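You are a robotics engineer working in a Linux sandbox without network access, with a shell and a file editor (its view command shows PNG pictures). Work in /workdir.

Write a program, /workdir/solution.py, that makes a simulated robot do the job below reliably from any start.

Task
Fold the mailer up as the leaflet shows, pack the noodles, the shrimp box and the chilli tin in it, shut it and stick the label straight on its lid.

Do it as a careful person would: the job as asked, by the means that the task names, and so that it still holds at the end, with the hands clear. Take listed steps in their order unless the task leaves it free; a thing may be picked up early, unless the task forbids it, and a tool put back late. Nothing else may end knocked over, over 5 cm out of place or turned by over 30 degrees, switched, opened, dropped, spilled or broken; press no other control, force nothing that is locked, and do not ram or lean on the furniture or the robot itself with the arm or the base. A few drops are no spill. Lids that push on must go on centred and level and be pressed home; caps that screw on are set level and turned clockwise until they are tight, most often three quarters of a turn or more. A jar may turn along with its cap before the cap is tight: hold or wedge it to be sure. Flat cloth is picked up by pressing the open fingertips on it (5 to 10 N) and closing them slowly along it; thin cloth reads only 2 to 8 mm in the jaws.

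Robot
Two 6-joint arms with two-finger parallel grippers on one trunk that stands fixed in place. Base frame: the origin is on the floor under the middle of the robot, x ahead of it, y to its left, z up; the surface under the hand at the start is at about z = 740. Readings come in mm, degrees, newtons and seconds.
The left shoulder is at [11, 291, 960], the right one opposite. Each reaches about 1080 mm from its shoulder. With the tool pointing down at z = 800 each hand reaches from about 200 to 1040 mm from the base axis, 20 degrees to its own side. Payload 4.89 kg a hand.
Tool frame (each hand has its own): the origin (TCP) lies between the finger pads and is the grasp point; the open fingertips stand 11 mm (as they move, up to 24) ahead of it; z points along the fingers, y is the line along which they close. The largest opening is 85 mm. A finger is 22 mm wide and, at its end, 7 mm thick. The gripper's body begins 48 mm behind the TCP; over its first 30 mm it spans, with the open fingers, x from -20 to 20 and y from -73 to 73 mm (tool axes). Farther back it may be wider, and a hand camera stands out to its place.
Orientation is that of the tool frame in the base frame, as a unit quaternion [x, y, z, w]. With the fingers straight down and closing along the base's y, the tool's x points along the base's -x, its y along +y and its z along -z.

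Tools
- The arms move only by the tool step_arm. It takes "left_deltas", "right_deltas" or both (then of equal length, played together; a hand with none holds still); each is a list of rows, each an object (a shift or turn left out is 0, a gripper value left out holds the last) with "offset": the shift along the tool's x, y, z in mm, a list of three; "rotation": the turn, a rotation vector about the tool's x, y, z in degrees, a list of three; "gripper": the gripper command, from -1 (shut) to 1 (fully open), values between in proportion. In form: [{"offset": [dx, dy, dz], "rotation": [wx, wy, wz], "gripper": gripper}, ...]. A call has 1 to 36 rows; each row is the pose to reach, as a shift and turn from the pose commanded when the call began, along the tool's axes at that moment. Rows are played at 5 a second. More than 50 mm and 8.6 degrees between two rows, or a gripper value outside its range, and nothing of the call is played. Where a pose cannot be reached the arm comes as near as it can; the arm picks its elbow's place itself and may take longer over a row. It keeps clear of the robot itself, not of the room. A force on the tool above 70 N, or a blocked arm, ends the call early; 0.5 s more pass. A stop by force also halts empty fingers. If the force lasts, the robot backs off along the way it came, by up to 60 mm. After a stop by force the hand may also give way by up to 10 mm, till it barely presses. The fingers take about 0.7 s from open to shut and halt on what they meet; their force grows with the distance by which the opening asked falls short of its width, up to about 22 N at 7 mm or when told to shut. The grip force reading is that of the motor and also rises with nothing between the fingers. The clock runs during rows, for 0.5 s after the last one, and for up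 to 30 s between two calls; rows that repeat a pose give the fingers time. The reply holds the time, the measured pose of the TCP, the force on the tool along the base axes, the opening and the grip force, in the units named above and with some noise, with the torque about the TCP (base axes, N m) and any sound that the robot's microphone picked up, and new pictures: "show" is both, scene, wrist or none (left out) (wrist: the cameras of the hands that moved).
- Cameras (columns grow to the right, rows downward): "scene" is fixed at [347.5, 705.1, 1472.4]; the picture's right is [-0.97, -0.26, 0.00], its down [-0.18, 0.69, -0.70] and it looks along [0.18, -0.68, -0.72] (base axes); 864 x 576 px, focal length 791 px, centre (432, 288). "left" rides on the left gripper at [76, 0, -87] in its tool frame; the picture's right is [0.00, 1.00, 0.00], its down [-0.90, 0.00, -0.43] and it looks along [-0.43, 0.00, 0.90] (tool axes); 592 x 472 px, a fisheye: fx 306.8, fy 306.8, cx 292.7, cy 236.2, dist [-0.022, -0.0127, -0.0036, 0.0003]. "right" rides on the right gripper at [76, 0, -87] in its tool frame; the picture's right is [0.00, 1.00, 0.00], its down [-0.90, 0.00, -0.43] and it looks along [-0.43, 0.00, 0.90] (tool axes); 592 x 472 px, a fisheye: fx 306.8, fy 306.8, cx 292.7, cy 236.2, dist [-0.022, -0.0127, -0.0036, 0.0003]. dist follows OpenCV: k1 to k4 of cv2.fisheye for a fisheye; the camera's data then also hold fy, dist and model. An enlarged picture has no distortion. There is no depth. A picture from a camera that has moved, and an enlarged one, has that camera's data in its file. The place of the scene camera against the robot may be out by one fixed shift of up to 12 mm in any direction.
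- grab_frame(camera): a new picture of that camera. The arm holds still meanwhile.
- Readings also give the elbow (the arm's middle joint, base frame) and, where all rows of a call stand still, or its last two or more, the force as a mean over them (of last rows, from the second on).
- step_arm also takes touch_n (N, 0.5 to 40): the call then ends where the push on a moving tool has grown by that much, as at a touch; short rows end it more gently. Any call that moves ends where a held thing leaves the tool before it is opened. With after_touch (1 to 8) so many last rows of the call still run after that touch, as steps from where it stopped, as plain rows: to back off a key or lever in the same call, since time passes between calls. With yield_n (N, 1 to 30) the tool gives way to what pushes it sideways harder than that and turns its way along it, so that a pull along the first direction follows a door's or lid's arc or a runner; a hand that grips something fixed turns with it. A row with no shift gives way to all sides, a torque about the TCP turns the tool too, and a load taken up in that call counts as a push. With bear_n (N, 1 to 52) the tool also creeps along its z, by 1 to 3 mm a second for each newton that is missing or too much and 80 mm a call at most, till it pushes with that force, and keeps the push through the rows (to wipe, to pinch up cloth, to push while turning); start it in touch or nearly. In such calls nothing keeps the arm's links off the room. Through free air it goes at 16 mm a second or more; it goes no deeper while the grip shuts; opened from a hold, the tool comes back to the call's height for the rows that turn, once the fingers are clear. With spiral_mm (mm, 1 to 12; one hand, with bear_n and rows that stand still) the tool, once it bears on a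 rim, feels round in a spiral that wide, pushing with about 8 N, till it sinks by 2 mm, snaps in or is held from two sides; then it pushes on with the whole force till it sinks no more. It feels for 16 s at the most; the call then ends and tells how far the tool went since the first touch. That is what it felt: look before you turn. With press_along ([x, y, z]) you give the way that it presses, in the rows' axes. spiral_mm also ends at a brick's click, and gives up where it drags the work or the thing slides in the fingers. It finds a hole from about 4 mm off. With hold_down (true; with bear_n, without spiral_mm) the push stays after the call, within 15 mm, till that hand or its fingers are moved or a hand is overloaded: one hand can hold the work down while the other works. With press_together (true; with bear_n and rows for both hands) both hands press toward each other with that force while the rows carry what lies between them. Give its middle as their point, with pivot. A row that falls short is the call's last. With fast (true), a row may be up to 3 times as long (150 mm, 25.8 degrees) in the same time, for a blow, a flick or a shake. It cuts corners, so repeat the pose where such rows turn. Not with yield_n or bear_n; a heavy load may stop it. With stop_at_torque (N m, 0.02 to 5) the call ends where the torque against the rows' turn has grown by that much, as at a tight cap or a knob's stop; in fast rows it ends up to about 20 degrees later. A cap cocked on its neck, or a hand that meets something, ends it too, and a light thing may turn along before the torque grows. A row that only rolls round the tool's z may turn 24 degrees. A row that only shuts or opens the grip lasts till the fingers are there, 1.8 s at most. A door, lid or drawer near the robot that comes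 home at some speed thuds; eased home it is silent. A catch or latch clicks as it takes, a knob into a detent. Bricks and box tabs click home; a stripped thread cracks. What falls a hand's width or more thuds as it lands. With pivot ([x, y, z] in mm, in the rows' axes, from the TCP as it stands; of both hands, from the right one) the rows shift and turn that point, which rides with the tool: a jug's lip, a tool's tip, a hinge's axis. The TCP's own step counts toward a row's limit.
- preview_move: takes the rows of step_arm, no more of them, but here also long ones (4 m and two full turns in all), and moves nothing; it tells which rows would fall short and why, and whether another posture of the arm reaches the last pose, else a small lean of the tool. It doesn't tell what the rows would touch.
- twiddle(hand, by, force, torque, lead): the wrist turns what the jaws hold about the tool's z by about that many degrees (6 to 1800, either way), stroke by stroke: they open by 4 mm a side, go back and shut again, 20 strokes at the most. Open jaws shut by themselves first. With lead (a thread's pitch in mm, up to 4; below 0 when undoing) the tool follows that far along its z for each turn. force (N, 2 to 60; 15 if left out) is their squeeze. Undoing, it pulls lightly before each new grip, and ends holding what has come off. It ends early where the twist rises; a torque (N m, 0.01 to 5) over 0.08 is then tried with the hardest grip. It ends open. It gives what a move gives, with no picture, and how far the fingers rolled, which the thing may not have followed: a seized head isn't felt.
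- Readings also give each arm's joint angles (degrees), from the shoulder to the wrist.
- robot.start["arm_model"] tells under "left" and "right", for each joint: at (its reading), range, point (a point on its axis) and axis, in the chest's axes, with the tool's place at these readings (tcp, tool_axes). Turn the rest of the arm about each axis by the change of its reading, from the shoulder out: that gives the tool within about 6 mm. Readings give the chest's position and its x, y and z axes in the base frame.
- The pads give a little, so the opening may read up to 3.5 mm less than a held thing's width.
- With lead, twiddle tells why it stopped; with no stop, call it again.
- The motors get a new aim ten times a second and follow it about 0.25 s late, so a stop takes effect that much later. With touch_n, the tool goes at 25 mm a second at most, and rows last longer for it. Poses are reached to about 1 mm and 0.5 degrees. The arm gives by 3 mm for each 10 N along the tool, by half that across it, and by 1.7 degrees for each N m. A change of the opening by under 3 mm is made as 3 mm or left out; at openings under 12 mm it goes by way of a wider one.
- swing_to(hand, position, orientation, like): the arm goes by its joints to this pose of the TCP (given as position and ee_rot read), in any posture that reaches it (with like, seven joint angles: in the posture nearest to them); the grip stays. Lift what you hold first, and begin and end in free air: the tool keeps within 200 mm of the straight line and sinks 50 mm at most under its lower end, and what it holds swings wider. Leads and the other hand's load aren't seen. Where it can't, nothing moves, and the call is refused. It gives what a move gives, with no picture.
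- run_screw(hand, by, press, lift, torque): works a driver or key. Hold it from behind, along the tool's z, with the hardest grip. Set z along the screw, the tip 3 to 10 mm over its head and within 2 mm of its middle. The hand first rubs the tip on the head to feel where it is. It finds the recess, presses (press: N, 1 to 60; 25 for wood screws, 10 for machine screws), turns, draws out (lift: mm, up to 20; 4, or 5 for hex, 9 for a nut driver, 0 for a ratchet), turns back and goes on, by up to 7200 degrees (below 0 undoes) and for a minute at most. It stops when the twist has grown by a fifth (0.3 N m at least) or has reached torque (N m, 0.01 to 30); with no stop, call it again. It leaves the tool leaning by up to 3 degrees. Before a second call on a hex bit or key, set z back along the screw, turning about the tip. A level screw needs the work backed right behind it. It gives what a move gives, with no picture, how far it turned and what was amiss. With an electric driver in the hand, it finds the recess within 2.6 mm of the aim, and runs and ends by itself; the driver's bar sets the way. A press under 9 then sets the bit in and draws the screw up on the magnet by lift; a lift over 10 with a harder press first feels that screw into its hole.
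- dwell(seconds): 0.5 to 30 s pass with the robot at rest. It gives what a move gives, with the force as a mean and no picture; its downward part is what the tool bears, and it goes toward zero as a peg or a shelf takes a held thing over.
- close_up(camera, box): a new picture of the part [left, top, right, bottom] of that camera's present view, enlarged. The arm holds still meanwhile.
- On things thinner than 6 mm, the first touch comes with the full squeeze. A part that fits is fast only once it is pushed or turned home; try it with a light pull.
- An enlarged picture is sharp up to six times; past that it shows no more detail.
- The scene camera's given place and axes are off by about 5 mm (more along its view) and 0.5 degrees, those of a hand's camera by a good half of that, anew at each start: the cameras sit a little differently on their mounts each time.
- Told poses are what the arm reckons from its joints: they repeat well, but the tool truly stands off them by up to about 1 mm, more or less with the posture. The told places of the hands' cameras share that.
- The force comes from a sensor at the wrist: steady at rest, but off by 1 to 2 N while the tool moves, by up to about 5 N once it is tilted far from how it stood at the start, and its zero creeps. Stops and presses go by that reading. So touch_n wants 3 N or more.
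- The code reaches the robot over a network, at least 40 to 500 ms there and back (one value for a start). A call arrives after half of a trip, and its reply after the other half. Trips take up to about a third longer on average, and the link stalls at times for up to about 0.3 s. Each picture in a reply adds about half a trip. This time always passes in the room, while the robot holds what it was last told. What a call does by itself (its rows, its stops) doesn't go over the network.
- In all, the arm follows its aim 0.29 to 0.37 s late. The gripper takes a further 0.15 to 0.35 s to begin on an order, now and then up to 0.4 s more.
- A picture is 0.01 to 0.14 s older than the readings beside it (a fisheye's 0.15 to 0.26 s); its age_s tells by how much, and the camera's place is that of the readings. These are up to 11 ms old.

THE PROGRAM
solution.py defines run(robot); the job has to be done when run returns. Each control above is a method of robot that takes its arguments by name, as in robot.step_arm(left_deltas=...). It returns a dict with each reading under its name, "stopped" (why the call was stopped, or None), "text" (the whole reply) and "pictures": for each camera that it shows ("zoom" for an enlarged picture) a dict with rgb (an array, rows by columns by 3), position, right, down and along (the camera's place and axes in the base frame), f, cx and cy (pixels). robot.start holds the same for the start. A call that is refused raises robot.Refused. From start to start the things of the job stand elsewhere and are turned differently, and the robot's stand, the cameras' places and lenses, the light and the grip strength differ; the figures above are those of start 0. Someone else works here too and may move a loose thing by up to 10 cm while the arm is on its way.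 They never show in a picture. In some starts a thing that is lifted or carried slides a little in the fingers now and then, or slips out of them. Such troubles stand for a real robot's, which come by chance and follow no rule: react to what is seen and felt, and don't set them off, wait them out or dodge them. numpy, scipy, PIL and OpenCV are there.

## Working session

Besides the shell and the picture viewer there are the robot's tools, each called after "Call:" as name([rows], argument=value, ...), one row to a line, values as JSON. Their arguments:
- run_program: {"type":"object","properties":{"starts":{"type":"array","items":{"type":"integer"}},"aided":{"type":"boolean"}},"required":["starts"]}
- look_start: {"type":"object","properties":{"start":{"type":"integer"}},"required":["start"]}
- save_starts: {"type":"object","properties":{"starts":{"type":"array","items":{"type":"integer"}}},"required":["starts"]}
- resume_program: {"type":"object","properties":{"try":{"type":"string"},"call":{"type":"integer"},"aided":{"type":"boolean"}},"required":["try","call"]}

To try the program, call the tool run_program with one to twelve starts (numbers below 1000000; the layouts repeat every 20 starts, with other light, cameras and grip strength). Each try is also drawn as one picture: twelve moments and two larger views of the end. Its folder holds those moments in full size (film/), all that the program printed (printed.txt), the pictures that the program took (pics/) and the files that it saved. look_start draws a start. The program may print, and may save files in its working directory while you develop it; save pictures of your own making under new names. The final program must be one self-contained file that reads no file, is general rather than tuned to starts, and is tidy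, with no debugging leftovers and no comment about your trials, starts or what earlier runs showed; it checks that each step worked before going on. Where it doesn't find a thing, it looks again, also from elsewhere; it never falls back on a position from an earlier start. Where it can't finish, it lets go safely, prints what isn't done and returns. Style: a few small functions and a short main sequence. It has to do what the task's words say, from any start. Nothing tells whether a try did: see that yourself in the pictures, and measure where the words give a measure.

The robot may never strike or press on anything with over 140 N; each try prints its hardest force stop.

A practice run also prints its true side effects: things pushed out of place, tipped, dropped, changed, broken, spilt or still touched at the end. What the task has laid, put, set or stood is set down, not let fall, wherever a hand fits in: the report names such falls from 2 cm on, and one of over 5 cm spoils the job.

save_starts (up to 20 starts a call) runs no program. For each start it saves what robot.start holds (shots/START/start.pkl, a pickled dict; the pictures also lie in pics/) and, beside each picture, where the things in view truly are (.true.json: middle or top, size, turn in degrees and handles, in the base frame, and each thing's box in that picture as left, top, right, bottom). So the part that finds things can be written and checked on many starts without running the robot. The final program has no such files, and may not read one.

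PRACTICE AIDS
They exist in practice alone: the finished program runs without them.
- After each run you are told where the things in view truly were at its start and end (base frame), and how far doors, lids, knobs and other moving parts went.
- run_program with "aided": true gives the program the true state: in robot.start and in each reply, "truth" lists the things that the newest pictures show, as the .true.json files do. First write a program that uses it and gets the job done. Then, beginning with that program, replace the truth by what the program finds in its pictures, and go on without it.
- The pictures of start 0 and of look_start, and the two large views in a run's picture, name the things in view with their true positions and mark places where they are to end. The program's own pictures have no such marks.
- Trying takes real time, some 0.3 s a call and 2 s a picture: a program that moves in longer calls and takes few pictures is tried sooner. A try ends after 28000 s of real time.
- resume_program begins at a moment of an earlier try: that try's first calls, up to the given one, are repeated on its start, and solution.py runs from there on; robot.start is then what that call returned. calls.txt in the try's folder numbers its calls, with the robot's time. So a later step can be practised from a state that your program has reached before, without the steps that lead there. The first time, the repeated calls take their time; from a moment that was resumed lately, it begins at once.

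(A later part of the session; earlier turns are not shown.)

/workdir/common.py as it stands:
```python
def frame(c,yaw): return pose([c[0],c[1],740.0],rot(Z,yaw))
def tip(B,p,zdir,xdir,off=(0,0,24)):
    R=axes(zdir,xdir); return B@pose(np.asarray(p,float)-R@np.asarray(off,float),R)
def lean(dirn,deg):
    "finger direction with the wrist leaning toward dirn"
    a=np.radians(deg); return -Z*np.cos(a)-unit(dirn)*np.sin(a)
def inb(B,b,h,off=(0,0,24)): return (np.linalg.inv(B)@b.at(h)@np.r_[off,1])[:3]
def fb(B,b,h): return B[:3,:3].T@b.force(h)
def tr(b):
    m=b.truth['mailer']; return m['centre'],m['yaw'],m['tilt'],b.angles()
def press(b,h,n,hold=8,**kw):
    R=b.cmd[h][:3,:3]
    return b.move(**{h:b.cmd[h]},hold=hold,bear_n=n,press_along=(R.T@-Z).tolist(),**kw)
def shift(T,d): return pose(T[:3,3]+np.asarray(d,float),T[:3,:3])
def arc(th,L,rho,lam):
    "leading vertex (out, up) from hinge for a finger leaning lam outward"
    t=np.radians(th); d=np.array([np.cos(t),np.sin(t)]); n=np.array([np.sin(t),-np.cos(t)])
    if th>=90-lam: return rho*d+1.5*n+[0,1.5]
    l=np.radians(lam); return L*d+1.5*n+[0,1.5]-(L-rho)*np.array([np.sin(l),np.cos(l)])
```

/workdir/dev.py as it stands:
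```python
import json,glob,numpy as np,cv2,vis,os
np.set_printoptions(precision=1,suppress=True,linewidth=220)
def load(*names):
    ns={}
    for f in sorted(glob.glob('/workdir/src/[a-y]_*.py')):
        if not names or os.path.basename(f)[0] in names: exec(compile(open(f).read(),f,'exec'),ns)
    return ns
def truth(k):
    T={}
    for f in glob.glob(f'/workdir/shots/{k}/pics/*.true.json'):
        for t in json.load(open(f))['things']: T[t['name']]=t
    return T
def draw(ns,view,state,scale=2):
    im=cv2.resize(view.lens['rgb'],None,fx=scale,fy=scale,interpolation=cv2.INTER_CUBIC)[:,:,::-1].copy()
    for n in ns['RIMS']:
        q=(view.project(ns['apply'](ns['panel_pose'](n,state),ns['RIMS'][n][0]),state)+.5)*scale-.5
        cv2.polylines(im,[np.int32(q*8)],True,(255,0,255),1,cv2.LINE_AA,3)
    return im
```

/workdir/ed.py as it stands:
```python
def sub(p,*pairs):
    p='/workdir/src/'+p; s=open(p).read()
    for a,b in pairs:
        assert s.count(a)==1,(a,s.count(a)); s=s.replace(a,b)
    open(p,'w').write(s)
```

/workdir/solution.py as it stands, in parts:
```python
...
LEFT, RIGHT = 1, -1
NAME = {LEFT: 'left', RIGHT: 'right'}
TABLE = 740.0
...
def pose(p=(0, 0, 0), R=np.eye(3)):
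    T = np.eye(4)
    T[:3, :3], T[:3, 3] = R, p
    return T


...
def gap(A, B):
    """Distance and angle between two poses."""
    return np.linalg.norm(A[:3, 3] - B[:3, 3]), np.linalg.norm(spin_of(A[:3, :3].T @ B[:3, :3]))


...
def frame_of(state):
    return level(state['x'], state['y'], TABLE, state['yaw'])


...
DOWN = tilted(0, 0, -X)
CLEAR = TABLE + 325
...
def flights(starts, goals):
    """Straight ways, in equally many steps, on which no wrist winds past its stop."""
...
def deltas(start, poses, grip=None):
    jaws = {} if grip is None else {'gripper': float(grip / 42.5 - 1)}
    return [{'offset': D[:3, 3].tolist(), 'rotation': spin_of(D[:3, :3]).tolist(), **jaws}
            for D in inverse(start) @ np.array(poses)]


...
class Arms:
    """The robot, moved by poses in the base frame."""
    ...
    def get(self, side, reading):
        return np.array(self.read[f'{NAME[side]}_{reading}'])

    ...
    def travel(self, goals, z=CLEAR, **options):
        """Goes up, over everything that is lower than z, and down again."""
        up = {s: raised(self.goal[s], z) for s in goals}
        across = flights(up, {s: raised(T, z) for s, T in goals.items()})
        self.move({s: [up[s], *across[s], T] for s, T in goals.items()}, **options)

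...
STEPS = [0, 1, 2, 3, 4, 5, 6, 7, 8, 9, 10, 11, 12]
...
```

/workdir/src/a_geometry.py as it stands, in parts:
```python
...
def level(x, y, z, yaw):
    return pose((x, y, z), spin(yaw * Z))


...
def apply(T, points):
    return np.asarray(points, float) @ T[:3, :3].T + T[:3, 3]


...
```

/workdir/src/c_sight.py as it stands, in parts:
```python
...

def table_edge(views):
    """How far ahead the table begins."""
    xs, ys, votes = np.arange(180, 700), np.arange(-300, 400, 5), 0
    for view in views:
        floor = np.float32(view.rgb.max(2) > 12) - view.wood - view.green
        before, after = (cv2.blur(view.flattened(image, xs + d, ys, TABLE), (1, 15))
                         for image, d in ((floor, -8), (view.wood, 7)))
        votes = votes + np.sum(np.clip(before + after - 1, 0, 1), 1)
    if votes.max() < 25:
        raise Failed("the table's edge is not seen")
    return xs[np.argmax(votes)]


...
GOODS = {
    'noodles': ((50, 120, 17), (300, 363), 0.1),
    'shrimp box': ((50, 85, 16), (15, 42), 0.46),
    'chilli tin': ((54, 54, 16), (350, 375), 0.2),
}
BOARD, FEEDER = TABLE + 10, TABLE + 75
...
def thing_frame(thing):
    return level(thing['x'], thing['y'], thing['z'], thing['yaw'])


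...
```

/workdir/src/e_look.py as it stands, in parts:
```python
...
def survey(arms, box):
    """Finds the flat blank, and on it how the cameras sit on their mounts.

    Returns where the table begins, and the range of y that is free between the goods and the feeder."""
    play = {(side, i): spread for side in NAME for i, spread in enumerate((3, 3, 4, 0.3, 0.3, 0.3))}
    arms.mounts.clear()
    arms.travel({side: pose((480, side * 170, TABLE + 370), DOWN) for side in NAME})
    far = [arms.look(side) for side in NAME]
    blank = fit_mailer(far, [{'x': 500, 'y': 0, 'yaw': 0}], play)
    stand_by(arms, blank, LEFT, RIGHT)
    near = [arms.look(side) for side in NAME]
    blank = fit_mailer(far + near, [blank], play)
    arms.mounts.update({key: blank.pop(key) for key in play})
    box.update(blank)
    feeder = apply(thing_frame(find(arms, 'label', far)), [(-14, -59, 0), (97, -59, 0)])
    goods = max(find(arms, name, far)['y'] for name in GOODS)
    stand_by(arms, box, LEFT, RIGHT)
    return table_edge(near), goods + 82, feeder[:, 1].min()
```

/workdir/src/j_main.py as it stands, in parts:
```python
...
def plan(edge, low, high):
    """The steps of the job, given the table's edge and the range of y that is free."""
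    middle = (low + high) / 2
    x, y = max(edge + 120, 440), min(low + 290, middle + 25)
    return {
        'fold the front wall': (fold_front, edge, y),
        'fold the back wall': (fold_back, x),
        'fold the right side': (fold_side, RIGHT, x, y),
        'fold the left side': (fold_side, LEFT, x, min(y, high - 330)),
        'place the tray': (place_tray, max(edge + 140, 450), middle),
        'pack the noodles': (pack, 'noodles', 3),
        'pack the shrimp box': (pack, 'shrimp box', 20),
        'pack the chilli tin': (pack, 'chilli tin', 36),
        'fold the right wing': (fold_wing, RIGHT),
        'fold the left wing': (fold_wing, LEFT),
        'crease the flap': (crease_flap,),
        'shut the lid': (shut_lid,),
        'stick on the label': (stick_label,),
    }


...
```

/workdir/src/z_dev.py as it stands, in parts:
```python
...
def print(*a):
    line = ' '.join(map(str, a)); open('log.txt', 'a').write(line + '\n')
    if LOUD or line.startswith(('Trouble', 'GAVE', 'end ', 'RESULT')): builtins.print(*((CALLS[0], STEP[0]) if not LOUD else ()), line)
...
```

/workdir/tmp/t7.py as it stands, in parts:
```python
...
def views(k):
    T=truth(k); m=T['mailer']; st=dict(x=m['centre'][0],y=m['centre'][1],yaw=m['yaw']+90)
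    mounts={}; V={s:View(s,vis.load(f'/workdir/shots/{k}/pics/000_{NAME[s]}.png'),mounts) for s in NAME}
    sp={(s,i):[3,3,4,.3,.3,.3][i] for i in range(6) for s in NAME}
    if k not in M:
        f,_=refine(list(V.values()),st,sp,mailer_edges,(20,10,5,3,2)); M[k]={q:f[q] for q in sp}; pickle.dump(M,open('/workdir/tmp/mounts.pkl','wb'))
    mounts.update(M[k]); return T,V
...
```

```bash
cd /workdir; sed -n '6,40p' runs/069_start8/log.txt | cut -c1-260; echo; sed -n '6,34p' runs/069_start17/log.txt | cut -c1-260; sed -n '126,134p' runs/069_start17/calls.txt | cut -c1-200; grep -h "lidcheck\|preview\|spot" runs/069_start0/log.txt runs/069_start6/log.txt
```

```text
  plan [ 284.  -204.   408.8] mounts [[1.4, -2.9, 3.9, -0.2, -0.0, 0.2], [3.1, 2.5, 4.1, -0.3, -0.1, 0.2]]
== fold_front [284  86] call 7 t 12.3
  see 10 [441.8  50.8 -26.3] err [ 1.8 -0.2 -0.3] mf 0.000/1 0.3s
  see 19 [408.   82.4  -6.2] err [ 1.  -0.6 -0.2] mf 0.006/2 0.7s
  see 22 [398.5  86.5  -2.2] err [ 1.5 -0.5 -0.2] mf 0.010/1 0.3s
  see 25 [396.1  86.4  -0.9] err [ 2.1 -0.6 -0.9] mf 0.014/1 0.3s
  see 28 [395.4  87.1  -0.2] err [ 1.4  0.1 -0.2] mf 0.000/1 0.1s
  see 38 [396.9  86.1   0.6] err [ 0.9  0.1 -0.4] mf 0.000/1 0.5s FW=83/82.4 LFE=-35/-33.0 RFE=-35/-33.0
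== fold_back [440] call 38 t 75.0
  see 40 [397.1  86.5   0.6] err [ 1.1  0.5 -0.4] mf 0.000/1 0.2s
  see 56 [439.3  86.5   0.4] err [-0.7 -0.5 -0.6] mf 0.000/1 0.5s tip=13/? BW=13/? FW=79/78.8
  see 58 [439.6  86.2   0.4] err [-0.4 -0.8 -0.6] mf 0.000/1 0.2s
  see 62 [439.7  86.1   0.4] err [ 0.7 -0.9 -0.6] mf 0.000/1 0.2s BW=13/12.7
  see 72 [438.8  86.8   0.5] err [ 0.8 -0.2 -0.5] mf 0.000/1 0.5s BW=88/? FW=81/? LBE=-21/-20.3 RBE=-21/-20.3
== fold_side [ -1 440  86] call 72 t 156.2
  see 74 [439.2  86.9   0.4] err [ 1.2 -0.1 -0.6] mf 0.000/1 0.2s
  see 79 [442.7  85.7  -0.1] err [ 1.7 -0.3 -0.1] mf 0.000/1 0.3s
    stop 102 stopped in row 2 (right hand): the held thing left the tool; the commanded pose is now the measured 
    stop 104 stopped in row 3 (right hand): the held thing left the tool; the commanded pose is now the measured 
     110 heard: click, click
  see 117 [444.1  78.9  -0.9] err [ 1.1 -0.1  0.1] mf 0.002/1 0.5s BW=88/? FW=91/?
== fold_side [  1.  440.   78.8] call 117 t 244.8
  see 119 [443.1  78.2  -1.2] err [ 0.1 -0.8 -0.2] mf 0.001/1 0.2s
  see 124 [440.5  77.5  -0.5] err [ 0.5 -0.5 -0.5] mf 0.001/1 0.2s
     131 left hand out of reach, approached as far as the arm can: row 2 (row 2: the arm would meet the robot's body; short by 32.0 mm and 0.0 degrees)
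Trouble: a place is out of reach.
  see 140 [441.   78.6  -0.5] err [ 1.  -0.4 -0.5] mf 0.001/1 0.4s
  see 142 [441.1  78.4  -0.5] err [ 1.1 -0.6 -0.5] mf 0.000/1 0.2s
  see 147 [441.4  78.   -0.3] err [ 1.4 -0.  -0.3] mf 0.000/1 0.2s
     154 left hand out of reach, approached as far as the arm can: row 2 (row 2: the arm would meet the robot's body; short by 22.0 mm and 0.0 degrees)
Trouble: a place is out of reach.
  see 163 [440.6  78.   -0.3] err [ 0.6  0.  -0.3] mf 0.001/1 0.4s
  see 165 [440.8  78.1  -0.2] err [ 0.8  0.1 -0.2] mf 0.000/1 0.2s
  see 170 [440.5  78.4  -0.3] err [ 1.5 -0.6 -0.3] mf 0.000/1 0.2s
     177 left hand out of reach, approached as far as the arm can: row 2 (row 2: the arm would meet the robot's body; short by 21.0 mm and 0.0 degrees)

  plan [ 285. -246.  341.] mounts [[0.6, 1.8, -2.8, 0.6, 0.3, -0.6], [-0.2, 1.0, -6.6, -0.4, 0.4, -0.6]]
== fold_front [285  44] call 7 t 15.4
  see 10 [416.9  63.1  -0.6] err [ 1.9 -0.9  0.4] mf 0.001/1 0.3s
  see 19 [400.4  47.1  -0.4] err [ 2.4 -0.9 -0.4] mf 0.008/2 0.6s
  see 22 [396.2  45.2  -0.2] err [ 2.2  0.2 -0.2] mf 0.008/1 0.3s
  see 25 [395.3  44.6   0.1] err [ 2.3 -0.4  0.1] mf 0.000/1 0.1s
  see 35 [398.1  43.5   1.3] err [ 2.1 -1.5  0.3] mf 0.000/1 0.5s FW=85/83.6 LFE=-35/-33.4 RFE=-35/-33.4
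== fold_back [440] call 35 t 82.8
  see 37 [398.3  44.1   1.3] err [ 2.3 -0.9  0.3] mf 0.000/1 0.2s
  see 53 [441.1  44.    1.5] err [ 0.1 -1.   0.5] mf 0.000/1 0.4s tip=14/? BW=14/? FW=79/79.5
  see 55 [441.1  43.6   1.4] err [ 0.1 -1.4  0.4] mf 0.000/1 0.2s
  see 59 [441.2  43.6   1.5] err [ 2.2 -1.4  0.5] mf 0.000/1 0.2s BW=13/13.6
  see 69 [440.7  44.    1.6] err [ 1.7 -1.   0.6] mf 0.000/1 0.5s BW=89/? FW=81/? LBE=-22/-21.8 RBE=-22/-21.8
== fold_side [ -1 440  44] call 69 t 175.6
  see 71 [441.2  44.6   1.5] err [ 2.2 -0.4  0.5] mf 0.000/1 0.2s
  see 76 [442.6  44.3   0.2] err [ 2.6 -0.7  0.2] mf 0.000/1 0.3s
     105 heard: click, click
  see 112 [444.1  43.5   0.3] err [ 2.1 -1.5  0.3] mf 0.001/1 0.5s BW=88/? FW=92/?
== fold_side [  1. 440.  11.] call 112 t 277.8
  see 114 [443.8  43.5   0.3] err [ 1.8 -1.5  0.3] mf 0.002/1 0.2s
  see 119 [440.6  10.7   0.3] err [ 1.6 -2.3  0.3] mf 0.002/1 0.2s
    stop 132 stopped in row 5 (left hand): the force on the tool passed its limit at 86 N (the readings are from 
Trouble: a hand met something.
  see 141 [456.5   3.1   9.2] err [ 2.5 -0.9  0.2] mf 0.000/1 0.4s
  see 143 [456.2   2.9   9.1] err [ 2.2 -1.1  0.1] mf 0.000/1 0.2s
  see 148 [441.3  10.4   0.2] err [ 2.3 -1.6  0.2] mf 0.000/1 0.2s
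    stop 161 stopped in row 5 (left hand): the force on the tool passed its limit at 87 N (the readings are from 
Trouble: a hand met something.
  see 170 [452.1   3.    8.1] err [ 2.1 -1.   0.1] mf 0.000/1 0.4s
126 313.0 s step_arm
127 318.6 s step_arm
128 320.6 s step_arm
129 322.1 s step_arm
130 324.3 s step_arm
131 326.6 s step_arm
132 328.7 s step_arm
133 331.6 s step_arm
134 333.1 s step_arm
  spot 6 label [519.3 290.3 815.   33.7 103.1] [0.3 1.3 0.7]
  spot 6 noodles [ 569.  -367.   750.     6.     0.9] [ 1. -2. -1.]
  spot 6 shrimp box [ 482.  -370.   750.     2.     0.9] [ 2. -2.  0.]
  spot 6 chilli tin [ 392.  -382.   750.     0.     0.9] [-1. -1. -5.]
  spot 174 noodles [ 566.  -364.   750.    10.     0.6] [-2.  1.  3.]
  spot 199 noodles [ 563.  -361.   750.    14.     0.8] [2. 1. 3.]
  spot 211 shrimp box None None
  spot 213 shrimp box None None
  spot 215 shrimp box [ 482. -370.  750.    2.    1.] [ 2. -2.  0.]
  spot 227 chilli tin [ 392.  -379.   750.     0.     0.9] [-1.  2. -5.]
  lidcheck [0.] 91 91.4
  spot 297 label [517.6 290.3 815.   33.6  96.1] [-1.4  1.3  0.6]
    preview every row is in reach
  spot 6 label [587.9 401.6 815.  -18.4 100.1] [0.9 1.6 0.6]
  spot 6 noodles [ 641.  -325.   750.    10.     0.9] [-2. -1.  0.]
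  spot 6 shrimp box [ 554.  -331.   750.     6.     0.9] [-1.  0.  1.]
  spot 6 chilli tin [ 467.  -349.   750.     0.     0.9] [-2.  0. -8.]
  spot 178 noodles [ 644.  -325.   750.    10.     0.8] [ 1. -1.  0.]
  spot 190 shrimp box None None
  spot 192 shrimp box [ 554.  -334.   750.     6.     0.8] [-1. -3.  1.]
  spot 204 chilli tin [ 470.  -349.   750.     0.     0.9] [ 1.  0. -8.]
  lidcheck [0.] 91 91.4
  spot 274 label [585.5 400.7 815.  -18.7 100.8] [-1.5  0.7  0.3]
    preview every row is in reach
```

View /workdir/runs/069_start17/film.png

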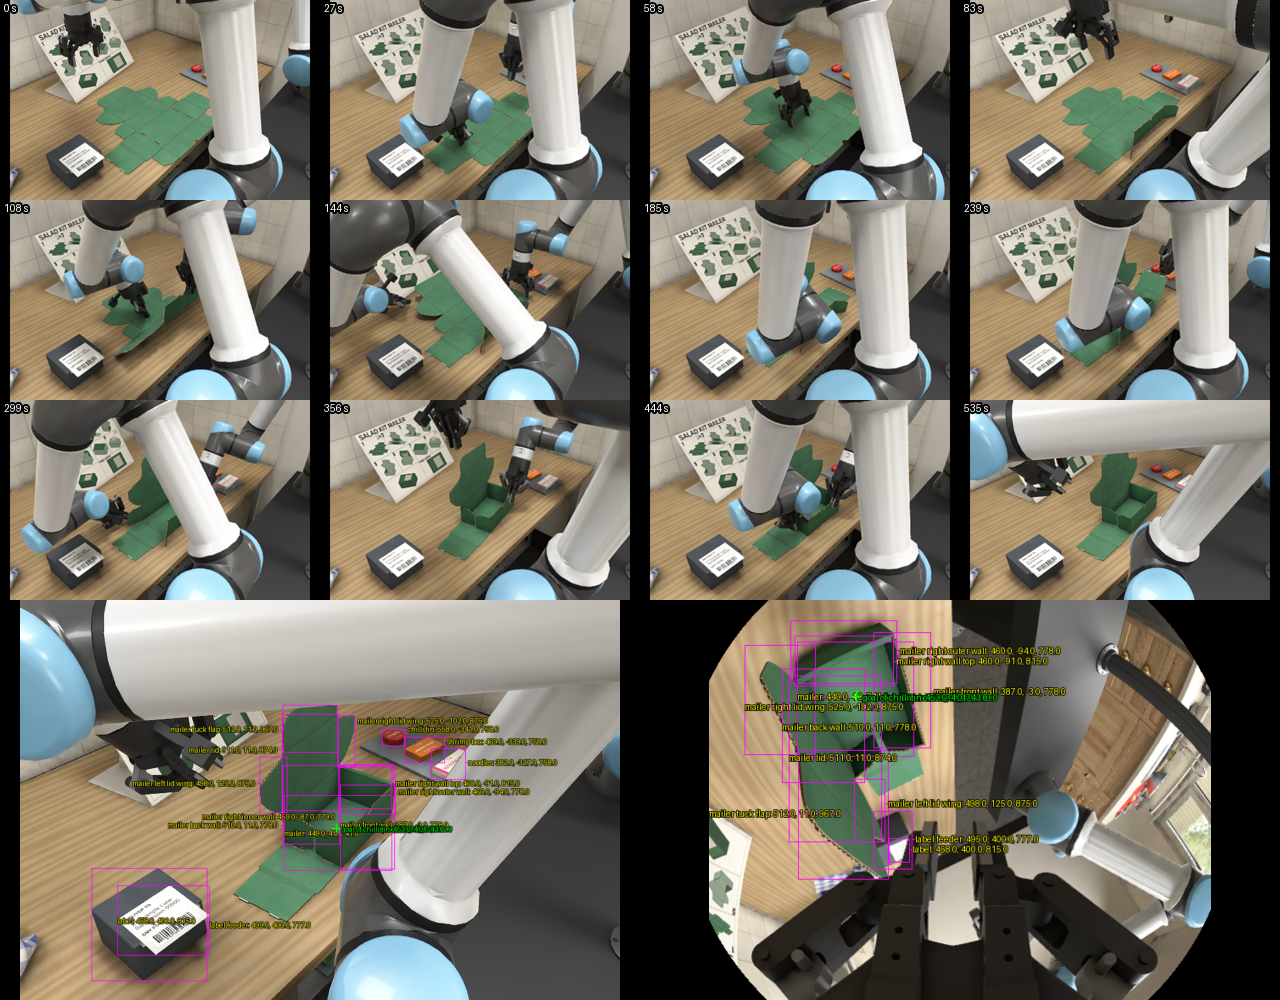

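```bash
cd /workdir && sed -n '844,850p' solution.py; sed -n '820,823p' solution.py; grep -n "spot 6 label\|plan" runs/063_start17/log.txt; sed -n '20,32p' runs/063_start17/log.txt | cut -c1-200; cat kin.py; cat clr.py | head -40; ls runs/069_start17/film
```

```text
    """The holding hand tips the mailer, so that the other gets under a side and can raise it."""
    grip, start = inverse(B) @ arms.goal[-side], B @ under_side(side, 0, 30, 5)
    arms.fly({side: shift(back(start, 45), 60 * Z)})
    arms.go(-side, *(B @ tipped(tip) @ grip for tip in range(5, 31, 5)))
    arms.go(side, back(start, 45), start, step=25)
    shares = np.linspace(0, 1, 9)[1:]
    arms.move({-side: [B @ tipped(30 - 30 * s) @ grip for s in shares],
    start = pushed(box[name] - 4, 8)
    arms.travel({side: shift(back(start, 90), 30 * Z)}, z=TABLE + 120, grip=0)
    arms.go(side, back(start, 60), start, step=30)
    arms.go(side, *map(pushed, np.linspace(box[name] - 4, 168, 21)), rest=2)
2:  spot 6 label [457.  400.2 815.   -0.2 106.4] [-1.   0.2  0.8]
6:  plan [ 285.  -249.   340.9] mounts [[0.7, 2.1, -2.7, 0.6, 0.3, -0.6], [-0.4, 1.3, -6.8, -0.4, 0.4, -0.6]]
  see 55 [438.9  38.3   1.8] err [-0.1 -1.7  0.8] mf 0.000/1 0.2s
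  see 59 [439.2  38.3   1.9] err [ 2.2 -1.7  0.9] mf 0.000/1 0.2s BW=14/13.8
  see 69 [438.6  39.3   1.9] err [ 1.6 -0.7  0.9] mf 0.000/1 0.6s BW=89/? FW=81/? LBE=-23/-22.3 RBE=-23/-22.3
== fold_side [ -1 440  41] call 69 t 178.5
  see 71 [438.9  39.7   1.8] err [ 1.9 -0.3  0.8] mf 0.000/1 0.3s
  see 76 [443.   41.3   0.2] err [ 2.  -0.7  0.2] mf 0.000/1 0.3s
     102 heard: click, click
  see 109 [444.3  40.7   0.3] err [ 2.3 -1.3  0.3] mf 0.001/1 0.5s BW=88/? FW=92/?
== fold_side [  1.  440.   10.9] call 109 t 277.7
  see 111 [443.9  40.    0.2] err [ 1.9 -2.   0.2] mf 0.001/1 0.2s
  see 116 [440.5  11.3   0.5] err [ 1.5 -2.7  0.5] mf 0.001/1 0.2s
     140 heard: click, click
  see 147 [442.4  12.2   0.4] err [ 2.4 -0.8  0.4] mf 0.000/1 0.4s BW=90/? FW=91/?
import pickle, numpy as np
from scipy.spatial.transform import Rotation as Rot
M=pickle.load(open('/workdir/shots/0/start.pkl','rb'))['arm_model']
IDX=[0,1,3,4,5,6]
def fk(h,q,full=False):
    m=M[h]; T=np.eye(4); pts=[]; axs=[]
    for i,a in zip(IDX,q):
        ax=np.array(m['axis'][i]); ax=ax/np.linalg.norm(ax); p=np.array(m['point'][i])+[0,0,960]
        pts.append(T[:3,:3]@p+T[:3,3]); axs.append(T[:3,:3]@ax)
        R=Rot.from_rotvec(ax*np.radians(a-m['at'][i])).as_matrix(); D=np.eye(4); D[:3,:3]=R; D[:3,3]=p-R@p; T=T@D
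    E=np.eye(4); E[:3,:3]=np.array(m['tool_axes']).T; E[:3,3]=np.array(m['tcp'])+[0,0,960]
    return (T@E,np.array(pts),np.array(axs)) if full else T@E
def ik(h,T,q=None):
    q=np.array([M[h]['at'][i] for i in IDX],float) if q is None else np.array(q,float)
    for it in range(200):
        E,P,A=fk(h,q,True)
        e=np.r_[(T[:3,3]-E[:3,3])/200,Rot.from_matrix(T[:3,:3]@E[:3,:3].T).as_rotvec()]
        if np.linalg.norm(e)<1e-4: break
        J=np.vstack([np.cross(A,E[:3,3]-P).T/200,A.T])
        d=np.degrees(np.linalg.solve(J.T@J+1e-3*np.eye(6),J.T@e)); q+=d*min(1,15/np.abs(d).max())
    q[5]=(q[5]+180)%360-180
    return q,np.linalg.norm(e)
def ok(h,q):
    r=np.array([M[h]['range'][i] for i in IDX]); return np.minimum(q-r[:,0],r[:,1]-q).min()
"offline clearance: gripper point cloud against panels"
import numpy as np
def boxpts(x,y,z,d=5):
    g=[np.linspace(a,b,max(2,int(abs(b-a)/d)+2)) for a,b in (x,y,z)]
    P=np.stack(np.meshgrid(*g,indexing='ij'),-1); m=np.zeros(P.shape[:3],bool); m[[0,-1]]=m[:,[0,-1]]=m[:,:,[0,-1]]=True
    return P[m]
def hand(g=0):
    tz=np.interp(g,[0,20,40,60,85],[24,24,23,19,11]); parts={}
    two=lambda P:np.vstack([P,P*[1,-1,1]])
    parts['tip']=two(np.vstack([boxpts((-11,11),(g/2,g/2+6.5),(tz-37,tz),3),boxpts((-7,7),(g/2+6.5,g/2+12.5),(tz-37,tz-6),3)]))
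    L=[]
    for z in np.arange(tz-37,-100,-4):
        yo=np.interp(-z,[37-tz,46-tz,62,80,100],[g/2+14,g/2+28,62+g*.13,58,38]); yi=np.interp(-z,[37-tz,48],[g/2,0]); xw=np.interp(-z,[37-tz,46-tz,78,100],[11,20,20,37])
        L.append(boxpts((-xw,xw),(yi,yo),(z,z+.1)))
    parts['link']=two(np.vstack(L))
    a=np.linspace(0,2*np.pi,36)
    parts['body']=np.vstack([np.c_[r*np.cos(a),r*np.sin(a),np.full(36,z)] for z in range(-100,-300,-8) for r in [38 if z>-170 else 58]])
    parts['cam']=np.vstack([boxpts((62,98),(-21,21),(-116,-82)),boxpts((30,70),(-12,12),(-140,-110))])
    parts['box']=boxpts((-56,-32),(-20,20),(-122,-82))
    return parts
def seg(P,poly):
    A=np.array(poly,float); B=np.roll(A,-1,0); d=B-A
    t=np.clip(((P[:,None]-A)*d).sum(-1)/(d*d).sum(-1),0,1)
    D=np.linalg.norm(P[:,None]-A-t[...,None]*d,axis=-1).min(1)
    inside=(((A[:,1]>P[:,None,1])!=(B[:,1]>P[:,None,1]))&(P[:,None,0]<d[:,0]*(P[:,None,1]-A[:,1])/(d[:,1]+1e-12)+A[:,0])).sum(1)%2==1
    return np.where(inside,0,D)
def check(ns,T,angles,g=0,lim=8,skip=(),other=None):
    out=[]
    for pn,P in hand(g).items():
        W=ns['apply'](T,P)
        if W[:,2].min()<lim+3 : out.append((pn,'floor',round(W[:,2].min(),0)))
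        for n in ns['PANELS']:
            if n=='base' or (pn=='tip' and n in skip): continue
            Q=ns['apply'](np.linalg.inv(ns['placed'](n,angles)),W); Q=Q[np.abs(Q[:,2])<lim+2]
            if len(Q):
                d=np.hypot(seg(Q[:,:2],ns['PANELS'][n][3]),Q[:,2]).min()-1.5
                if d<lim: out.append((pn,n,round(d,0)))
        if other is not None:
            from scipy.spatial import cKDTree
            d=cKDTree(ns['apply'](other[0],np.vstack(list(hand(other[1]).values())))).query(W)[0].min()
00_0s.png
01_27s.png
02_58s.png
03_83s.png
04_108s.png
05_144s.png
06_185s.png
07_239s.png
08_299s.png
09_356s.png
10_444s.png
11_535s.png
```

```bash
cd /workdir && cat > tmp/lay.py <<'E'
from t7 import *
EDGE={}
for k in range(20):
    T,V=views(k)
    try: edge=table_edge(list(V.values()))
    except Failed: edge=np.nan
    l=T['label']; L=level(*l['centre'],l['yaw']+90)
    F=apply(L,[(-14,-59,0),(97,-59,0)]); high=F[:,1].min(); low=max(T[n]['centre'][1] for n in GOODS)+82
    P=plan(edge,low,high) if edge==edge else plan(0,low,high)
    print(f"{k:2d} edge {edge:4.0f} low {low:4.0f} high {high:4.0f} feeder x {F[0,0]:4.0f}..{F[1,0]:4.0f} y {F[0,1]:4.0f},{F[1,1]:4.0f} goods x {min(T[n]['centre'][0] for n in GOODS):4.0f}..{max(T[n]['centre'][0] for n in GOODS):4.0f}",
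      'R',np.array(P['fold the right side'][2:]),'L',np.array(P['fold the left side'][2:]),'tray',np.array(P['place the tray'][1:]),'blank',np.array(T['mailer']['centre'][:2]),T['mailer']['yaw']+90)
E
cd tmp && python lay.py
```

```text
 0 edge  nan low -283 high  232 feeder x  539.. 632 y  232, 292 goods x  393.. 568 R [440.   -0.6] L [440.  -98.1] tray [450.  -25.6] blank [443.  -2.] -3.0
 1 edge  382 low -228 high  287 feeder x  611.. 718 y  316, 287 goods x  532.. 692 R [502.   54.5] L [502.  -43.1] tray [522.   29.5] blank [505.  11.] 20.0
 2 edge  332 low -226 high  360 feeder x  581.. 691 y  360, 373 goods x  477.. 641 R [452.  64.] L [452.   29.7] tray [472.   66.9] blank [464.  38.] 21.0
 3 edge  384 low -293 high  235 feeder x  586.. 678 y  297, 235 goods x  501.. 677 R [504.   -4.1] L [504.  -95.2] tray [524.  -29.1] blank [552. -32.] 28.0
 4 edge  605 low -195 high  377 feeder x  567.. 662 y  377, 435 goods x  381.. 556 R [725.  95.] L [725.   46.5] tray [745.   90.8] blank [413.  53.] -6.0
 5 edge  632 low -213 high  340 feeder x  541.. 648 y  370, 340 goods x  415.. 591 R [752.  77.] L [752.    9.5] tray [772.   63.3] blank [508.  64.] -37.0
 6 edge  381 low -242 high  313 feeder x  555.. 660 y  349, 313 goods x  469.. 643 R [501.  48.] L [501.  -17.4] tray [521.   35.3] blank [609.  79.] 29.0
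 7 edge  384 low -233 high  326 feeder x  600.. 710 y  338, 326 goods x  508.. 682 R [504.  57.] L [504.   -3.8] tray [524.   46.6] blank [502.  59.] 22.0
 8 edge  605 low -203 high  407 feeder x  517.. 628 y  409, 407 goods x  381.. 556 R [725.  87.] L [725.   77.3] tray [745.  102.2] blank [440.  51.] -26.0
 9 edge  382 low -330 high  236 feeder x  586.. 692 y  236, 269 goods x  535.. 708 R [502. -40.] L [502.  -93.5] tray [522.  -46.8] blank [489. -84.] 12.0
10 edge  nan low -251 high  266 feeder x  475.. 570 y  324, 266 goods x  410.. 581 R [440.   32.7] L [440.  -63.5] tray [450.    7.7] blank [409.  30.] -15.0
11 edge  483 low -212 high  405 feeder x  631.. 735 y  443, 405 goods x  572.. 747 R [603.  78.] L [603.   75.4] tray [623.   96.7] blank [585.  96.] -1.0
12 edge  434 low -254 high  341 feeder x  642.. 747 y  341, 377 goods x  579.. 752 R [554.  36.] L [554.   10.7] tray [574.   43.3] blank [568.  31.] 25.0
13 edge  481 low -286 high  237 feeder x  707.. 818 y  245, 237 goods x  586.. 747 R [601.    0.7] L [601.  -92.6] tray [621.  -24.3] blank [614. -86.] -13.0
14 edge  332 low -208 high  389 feeder x  521.. 629 y  414, 389 goods x  469.. 645 R [452.  82.] L [452.   58.7] tray [472.   90.3] blank [453.  35.] 11.0
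15 edge  332 low -183 high  389 feeder x  585.. 693 y  389, 412 goods x  473.. 648 R [452. 107.] L [452.   59.4] tray [472.  103.2] blank [442.  99.] 11.0
16 edge  383 low -194 high  364 feeder x  553.. 663 y  377, 364 goods x  466.. 642 R [503.  96.] L [503.   33.6] tray [523.   84.8] blank [559.  68.] -30.0
17 edge  nan low -245 high  339 feeder x  443.. 554 y  341, 339 goods x  382.. 558 R [440.  45.] L [440.    9.3] tray [450.   47.2] blank [415.  64.] -1.0
18 edge  283 low -185 high  402 feeder x  490.. 593 y  402, 444 goods x  399.. 560 R [440. 105.] L [440.   72.1] tray [450.  108.5] blank [462. 116.] -24.0
19 edge  384 low -175 high  403 feeder x  581.. 684 y  443, 403 goods x  531.. 700 R [504. 115.] L [504.   73.2] tray [524.  114.1] blank [529. 116.] 3.0
```

```bash
cd /workdir && python - <<'E'
from ed import sub
sub('j_main.py',("min(y, high - 330)","min(0, high - 375)"))
sub('c_sight.py',('''def table_edge(views):
    """How far ahead the table begins."""
    xs, ys, votes = np.arange(180, 700), np.arange(-300, 400, 5), 0''','''def table_edge(views, beyond):
    """How far ahead the table begins, which is short of this x."""
    xs, ys, votes = np.arange(180, int(beyond)), np.arange(-300, 400, 5), 0'''))
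sub('e_look.py',("table_edge(near)","table_edge(near, box['x'] - 50)"))
E
cat > tmp/mkprev.py <<'E'
import sys; sys.path.insert(0,'/workdir')
from dev import *
LAY={}
edges=[284,382,332,384,284,284,381,384,284,382,284,483,434,481,332,332,383,284,283,384]
for k in range(20):
    T=truth(k); LAY[k]=dict(edge=edges[k],**{n:(*T[n]['centre'][:2],(T[n]['yaw']+180)%180-90) for n in ('mailer','noodles','shrimp box','chilli tin','label')})
src='\n\n'.join(open(f).read() for f in sorted(glob.glob('/workdir/src/[a-y]_*.py')))
src+=f'\nLAY={LAY!r}\nKS={list(eval(sys.argv[1]))}\nSTEPS={list(eval(sys.argv[2]))}\n'+'''
import traceback
class Fake(Arms):
    def __init__(s):
        s.goal={side:pose((480,side*170,TABLE+370),DOWN) for side in NAME}; s.rec={1:[],-1:[]}; s.loads={}; s.seen={}; s.clicks=0; s.w=3
    def move(s,paths,step=45,grip=None,rest=0,**o):
        f=[f for f in traceback.extract_stack() if f.name not in ('move','go','fly','travel','press','bear','hold_down','pinch','rise','let_go','grip')][-1]
        for side,p in paths.items():
            p=list(p); s.rec[side]+=[(T,f'{f.name}:{f.lineno}') for T in p[(len(p)-1)%2::2]]; s.goal[side]=p[-1]
        if 'bear_n' in o: s.clicks+=1
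        return o.get('touch_n')==4
    def grip(s,side,opening,rest=2): return opening+8 if opening>30 else 3
    def at(s,side): return s.goal[side]
    def call(s,*a,**k): pass
    def look(s,side): return None
    def reaches(s,side,poses): return REAL.reaches(side,poses)
def inspect(arms,box,sides,expected=()):
    box.update(expected); return frame_of(box)
def find(arms,name,views=()): return arms.seen[name]
def in_tray(arms,box,name,floor): return arms.goal[RIGHT][2,3]<CLEAR
def fit_mailer(v,g,s): return g[0]
def settle_label(*a): return True
_slide=slide_blank
def slide_blank(arms,box,x,y):
    with suppress(Failed): _slide(arms,box,x,y)
    box.update(x=x,y=y,yaw=0); _slide(arms,box,x,y)
def run(robot):
    global REAL
    REAL=real=Arms(robot)
    for side in NAME:
        real.travel({side:pose((480,side*170,TABLE+370),DOWN),-side:pose((350,-side*600,TABLE+450),DOWN)})
        for k in KS:
            L=LAY[k]; a=Fake(); box=dict(zip(('x','y','yaw'),L['mailer']))
            for n in (*GOODS,'label'): a.seen[n]=dict(x=L[n][0],y=L[n][1],yaw=L[n][2]*(n!='chilli tin'),z=FEEDER if n=='label' else BOARD)
            if side==RIGHT: a.reaches=lambda *p:True
            high=apply(thing_frame(a.seen['label']),[(-14,-59,0),(97,-59,0)])[:,1].min(); low=max(L[n][1] for n in GOODS)+82
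            for i,(step,*args) in enumerate(plan(L['edge'],low,high).values()):
                n0=len(a.rec[side])
                try: step(a,box,*args)
                except Failed as e: print(k,i,'FAILED',e)
                if i not in STEPS: del a.rec[side][n0:]
            rec=[r for i,r in enumerate(a.rec[side]) if i==0 or max(gap(r[0],a.rec[side][i-1][0]))>1]
            bad={}
            for i in range(0,len(rec),20):
                chunk=rec[i:i+20]; lead=flights(real.goal,{side:chunk[0][0]})[side]; lead=lead[(len(lead)-1)%4::4][:-1]
                try: text=robot.preview_move(**{f'{NAME[side]}_deltas':deltas(real.goal[side],lead+[T for T,_ in chunk])})['text']
                except robot.Refused as e: print(k,'refused',e); continue
                if 'every row is in reach' not in text:
                    open('log.txt','a').write(f'{k} {side} {i} lead {len(lead)} {[t for _,t in chunk]} {text}\\n')
                    for m in re.finditer(r'rows? (\\d+)[^:(]*: ([^;)]*); short by ([\\d.]+) mm and ([\\d.]+)',text):
                        j=int(m[1])-1-len(lead)
                        if j>=0: bad[chunk[j][1],m[2][-22:]]=max(bad.get((chunk[j][1],m[2][-22:]),(0,0)),(float(m[3]),float(m[4])))
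            if bad: print(k,NAME[side],bad)
'''
open('/workdir/solution.py','w').write(src)
E
python tmp/mkprev.py 'range(20)' 'range(13)' && cp solution.py tmp/prev_solution.py
```

```text
(no output)
```

Call:
run_program(starts=[3], aided=true)

```text
start 3: the program ran to its end; ended at 180 s after 742 calls; force stops 0; side effects: none; picture: runs/070_start3/film.png
truly, at the start (base frame, mm): mailer middle [552.0, -32.0, 741.0], turned -62.0 degrees; noodles middle [677.0, -379.0, 758.0], turned -87.0 degrees; mailer inside top [556.0, -30.0, 743.0], turned -62.0 degrees; shrimp box middle [588.0, -375.0, 758.0], turned -92.0 degrees; chilli tin middle [501.0, -381.0, 758.0], turned -89.0 degrees; label middle [631.0, 338.0, 815.0], turned -124.0 degrees; goods board middle [589.0, -380.0, 745.0], turned -89.0 degrees; mailer left lid wing middle [669.0, 162.0, 741.0], turned to 0.0 degrees (shut 90.0, open 0.0); mailer left back ear middle [579.0, 122.0, 741.0], turned to 0.0 degrees (shut 90.0, open 0.0); mailer lid middle [723.0, 61.0, 741.0], turned to -0.0 degrees (shut 90.0, open 0.0); mailer back wall middle [638.0, 15.0, 741.0], turned to -0.0 degrees (shut 90.0, open 0.0); label feeder middle [662.0, 317.0, 777.0], turned -124.0 degrees; mailer right inner wall middle [654.0, -220.0, 741.0], turned to 0.0 degrees (shut 90.0, open 0.0); mailer left outer wall middle [488.0, 87.0, 741.0], turned to 0.0 degrees (shut 90.0, open 0.0); mailer left wall top middle [469.0, 122.0, 741.0], turned to 0.0 degrees (shut 90.0, open 0.0); mailer tuck flap middle [805.0, 105.0, 741.0], turned to -0.0 degrees (shut 90.0, open 0.0)
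truly, at the end (base frame, mm): mailer middle [552.0, -32.0, 741.0], turned -62.0 degrees; noodles middle [677.0, -379.0, 758.0], turned -87.0 degrees; mailer inside top [556.0, -30.0, 743.0], turned -62.0 degrees; shrimp box middle [588.0, -375.0, 758.0], turned -92.0 degrees; chilli tin middle [501.0, -381.0, 758.0], turned -89.0 degrees; label middle [631.0, 338.0, 815.0], turned -124.0 degrees; mailer right front ear middle [526.0, -186.0, 741.0], turned to -0.0 degrees (shut 90.0, open 0.0); mailer front wall middle [466.0, -78.0, 741.0], turned to 0.0 degrees (shut 90.0, open 0.0); mailer right outer wall middle [616.0, -150.0, 741.0], turned to 0.0 degrees (shut 90.0, open 0.0); mailer right wall top middle [635.0, -185.0, 741.0], turned to 0.0 degrees (shut 90.0, open 0.0); mailer right inner wall middle [654.0, -220.0, 741.0], turned to 0.0 degrees (shut 90.0, open 0.0); mailer left front ear middle [409.0, 30.0, 741.0], turned to -0.0 degrees (shut 90.0, open 0.0); mailer right back ear middle [696.0, -93.0, 741.0], turned to 0.0 degrees (shut 90.0, open 0.0); goods board middle [589.0, -380.0, 745.0], turned -89.0 degrees; mailer back wall middle [638.0, 15.0, 741.0], turned to -0.0 degrees (shut 90.0, open 0.0); mailer left outer wall middle [488.0, 87.0, 741.0], turned to 0.0 degrees (shut 90.0, open 0.0)
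truly, parts that move: mailer left lid wing turns from 90 (shut) to 0 (open) degrees: 0 at the start, 0 to 0 on the way, 0 at the end; mailer left back ear turns from 90 (shut) to 0 (open) degrees: 0 at the start, 0 to 0 on the way, 0 at the end; mailer lid turns from 90 (shut) to 0 (open) degrees: -0 at the start, -0 to -0 on the way, -0 at the end; mailer back wall turns from 90 (shut) to 0 (open) degrees: -0 at the start, -0 to -0 on the way, -0 at the end; mailer right inner wall turns from 90 (shut) to 0 (open) degrees: 0 at the start, 0 to 0 on the way, 0 at the end; mailer left outer wall turns from 90 (shut) to 0 (open) degrees: 0 at the start, 0 to 0 on the way, 0 at the end; mailer left wall top turns from 90 (shut) to 0 (open) degrees: 0 at the start, 0 to 0 on the way, 0 at the end; mailer tuck flap turns from 90 (shut) to 0 (open) degrees: -0 at the start, -0 to -0 on the way, -0 at the end
0 left {('slide_blank:710', " meet the robot's body"): (70.0, 11.0)}
4 left {('slide_blank:710', " meet the robot's body"): (140.0, 18.0)}
5 left {('slide_blank:710', " meet the robot's body"): (29.0, 6.0)}
8 left {('slide_blank:710', " meet the robot's body"): (84.0, 2.0), ('lay_label:1124', " meet the robot's body"): (29.0, 0.0)}
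13 left {('slide_blank:710', " meet the robot's body"): (145.0, 10.0)}
16 left {('slide_blank:710', 'uld meet the other arm'): (58.0, 12.0)}
17 left {('lay_label:1124', " meet the robot's body"): (8.0, 0.0)}
18 left {('slide_blank:710', " meet the robot's body"): (31.0, 1.0), ('lay_label:1118', " meet the robot's body"): (7.0, 2.0)}
0 right {('slide_blank:710', " meet the robot's body"): (21.0, 5.0)}
6 right {('slide_blank:710', " meet the robot's body"): (7.0, 1.0)}
```

```bash
cd /workdir && sed -n '706,710p;1116,1124p' solution.py; wc -l runs/070_start3/log.txt; sed 's/\[.*\] //' runs/070_start3/log.txt | cut -c1-330 | head -40
```

```text
    for side, T in tips.items():
        arms.hold_down(side, B @ T, 10)
    for _ in range(6):
        way = [blend(B, goal, share) @ inverse(B) for share in np.linspace(0, 1, 5)]
        arms.press({side: [T @ arms.goal[side] for T in way] for side in NAME}, 10, step=8)
        arms.fly({LEFT: shift(T, max(0, 570 - T[0, 3]) * X)})
    arms.go(LEFT, held(90), held(70))
    arms.go(LEFT, *map(held, (54, 47, 42, 36, 30, 23, 15, 5, 1)), step=5, rest=1)
    arms.let_go(RIGHT, 60)
    arms.travel({RIGHT: L @ tips_at((5, -25, 50), tilted(0, -35, -Y))}, z=TABLE + 140, grip=0)
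    arms.hold_down(RIGHT, L @ tips_at((5, -5, 3), tilted(0, -35, -Y)), 12)
    arms.grip(LEFT, 12, 3)
    arms.go(LEFT, back(held(1), 30), step=3)
    arms.go(LEFT, back(held(1), 70), step=8)
35 runs/070_start3/log.txt
0 1 0 lead 0 left hand would fall short: row 18, 19, 20 (row 18: the arm would meet the robot's body; short by 14.0 mm and 1.0 degrees; no clear posture reaches the last pose from here)
0 1 20 lead 2 left hand would fall short: row 3, 4, 5 (row 3: the arm would meet the robot's body; short by 70.0 mm and 11.0 degrees; another posture of the arm reaches the last pose)
1 1 20 lead 5 left hand would fall short: row 7, 8, 9 (row 7: joint 6 at its end (1 is at the shoulder); short by 2.0 mm and 12.0 degrees; another posture of the arm reaches the last pose)
2 1 20 lead 5 left hand would fall short: row 7, 8, 9 (row 7: joint 6 at its end (1 is at the shoulder); short by 3.0 mm and 10.0 degrees; another posture of the arm reaches the last pose)
3 1 0 lead 0 degrees about the base axes)
4 1 0 lead 0 degrees about the base axes)
4 1 20 lead 2 left hand would fall short: row 3, 4, 5, 6, 7 (row 3: the arm would meet the robot's body; short by 140.0 mm and 18.0 degrees; another posture of the arm reaches the last pose)
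5 1 0 lead 0 left hand would fall short: row 16, 17, 18, 19, 20 (row 16: the arm would meet the robot's body; short by 29.0 mm and 6.0 degrees; no clear posture reaches the last pose from here)
5 1 20 lead 3 left hand would fall short: row 3, 4, 5, 6, 7, 8, 9, 10, 11, 12 (row 3: the arm would meet the other arm; short by 24.0 mm and 1.0 degrees; another posture of the arm reaches the last pose)
7 1 20 lead 5 left hand would fall short: row 7, 8, 9, 10, 11 (row 7: joint 6 at its end (1 is at the shoulder); short by 2.0 mm and 17.0 degrees; another posture of the arm reaches the last pose)
8 1 0 lead 0 left hand would fall short: row 15, 16, 17, 18, 19, 20 (row 15: the arm would meet the robot's body; short by 31.0 mm and 7.0 degrees; no clear posture reaches the last pose from here)
8 1 20 lead 3 left hand would fall short: row 4, 5, 6, 7, 8, 9, 10, 11, 12, 13, 14, 15 (row 4: the arm would meet the robot's body; short by 84.0 mm and 2.0 degrees; another posture of the arm reaches the last pose)
8 1 320 lead 3 left hand would fall short: row 10, 11 (row 10: the arm would meet the robot's body; short by 29.0 mm and 0.0 degrees; another posture of the arm reaches the last pose)
9 1 100 lead 3 left hand would fall short: row 10 (row 10: joint 3 at its end (1 is at the shoulder); short by 23.0 mm and 0.0 degrees; another posture of the arm reaches the last pose)
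11 1 100 lead 3 left hand would fall short: row 6, 7, 8, 9, 10 (row 6: joint 3 at its end (1 is at the shoulder); short by 41.0 mm and 0.0 degrees; another posture of the arm reaches the last pose)
12 1 20 lead 6 left hand would fall short: row 7, 8 (row 7: joint 6 at its end (1 is at the shoulder); short by 2.0 mm and 11.0 degrees; another posture of the arm reaches the last pose)
12 1 100 lead 3 degrees about the base axes)
13 1 0 lead 0 degrees about the base axes)
13 1 20 lead 2 left hand would fall short: row 3, 4, 5, 6 (row 3: the arm would meet the robot's body; short by 145.0 mm and 10.0 degrees; another posture of the arm reaches the last pose)
13 1 100 lead 3 left hand would fall short: row 10, 11, 12, 13, 14, 15 (row 10: joint 3 at its end (1 is at the shoulder); short by 77.0 mm and 0.0 degrees; another posture of the arm reaches the last pose)
16 1 20 lead 2 left hand would fall short: row 5, 6, 7, 8, 9, 10, 11, 12 (row 5: the arm would meet the other arm; short by 58.0 mm and 12.0 degrees; another posture of the arm reaches the last pose)
17 1 300 lead 3 degrees about the base axes)
18 1 0 lead 0 left hand would fall short: row 15, 16, 17, 18, 19, 20 (row 15: the arm would meet the robot's body; short by 10.0 mm and 2.0 degrees; no clear posture reaches the last pose from here)
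18 1 20 lead 3 left hand would fall short: row 4, 5, 6, 7, 8, 9, 10, 11, 12, 13 (row 4: the arm would meet the robot's body; short by 31.0 mm and 1.0 degrees; another posture of the arm reaches the last pose)
18 1 320 lead 3 left hand would fall short: row 15, 18, 19, 20, 21 (row 15: the arm would meet the robot's body; short by 7.0 mm and 2.0 degrees; another posture of the arm reaches the last pose)
0 -1 0 lead 0 degrees about the base axes)
0 -1 20 lead 3 right hand would fall short: row 4, 5, 6, 7 (row 4: the arm would meet the robot's body; short by 21.0 mm and 5.0 degrees; another posture of the arm reaches the last pose)
3 -1 20 lead 3 right hand would fall short: row 7, 8 (row 7: joint 3 at its end (1 is at the shoulder); short by 50.0 mm and 1.0 degrees; another posture of the arm reaches the last pose)
5 -1 0 lead 0 right hand would fall short: row 19, 20 (row 19: joint 6 at its end (1 is at the shoulder); short by 0.0 mm and 22.0 degrees; another posture of the arm reaches the last pose)
6 -1 0 lead 0 right hand would fall short: row 16, 17, 18, 19, 20 (row 16: the arm would meet the robot's body; short by 7.0 mm and 1.0 degrees; no clear posture reaches the last pose from here)
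6 -1 20 lead 4 right hand would fall short: row 4, 5, 6, 7, 8, 9, 10, 11, 12, 13, 14, 15 (row 4: the arm would meet the other arm; short by 164.0 mm and 5.0 degrees; another posture of the arm reaches the last pose)
8 -1 0 lead 0 right hand would fall short: row 20 (row 20: joint 6 at its end (1 is at the shoulder); short by 4.0 mm and 43.0 degrees; another posture of the arm reaches the last pose)
8 -1 20 lead 6 right hand would fall short: row 7, 8, 9, 10, 11, 12, 13 (row 7: joint 6 at its end (1 is at the shoulder); short by 7.0 mm and 31.0 degrees; another posture of the arm reaches the last pose)
16 -1 20 lead 6 right hand would fall short: row 7, 8 (row 7: joint 6 at its end (1 is at the shoulder); short by 4.0 mm and 18.0 degrees; another posture of the arm reaches the last pose)
18 -1 20 lead 6 right hand would fall short: row 7, 8, 9 (row 7: joint 6 at its end (1 is at the shoulder); short by 4.0 mm and 20.0 degrees; another posture of the arm reaches the last pose)
```

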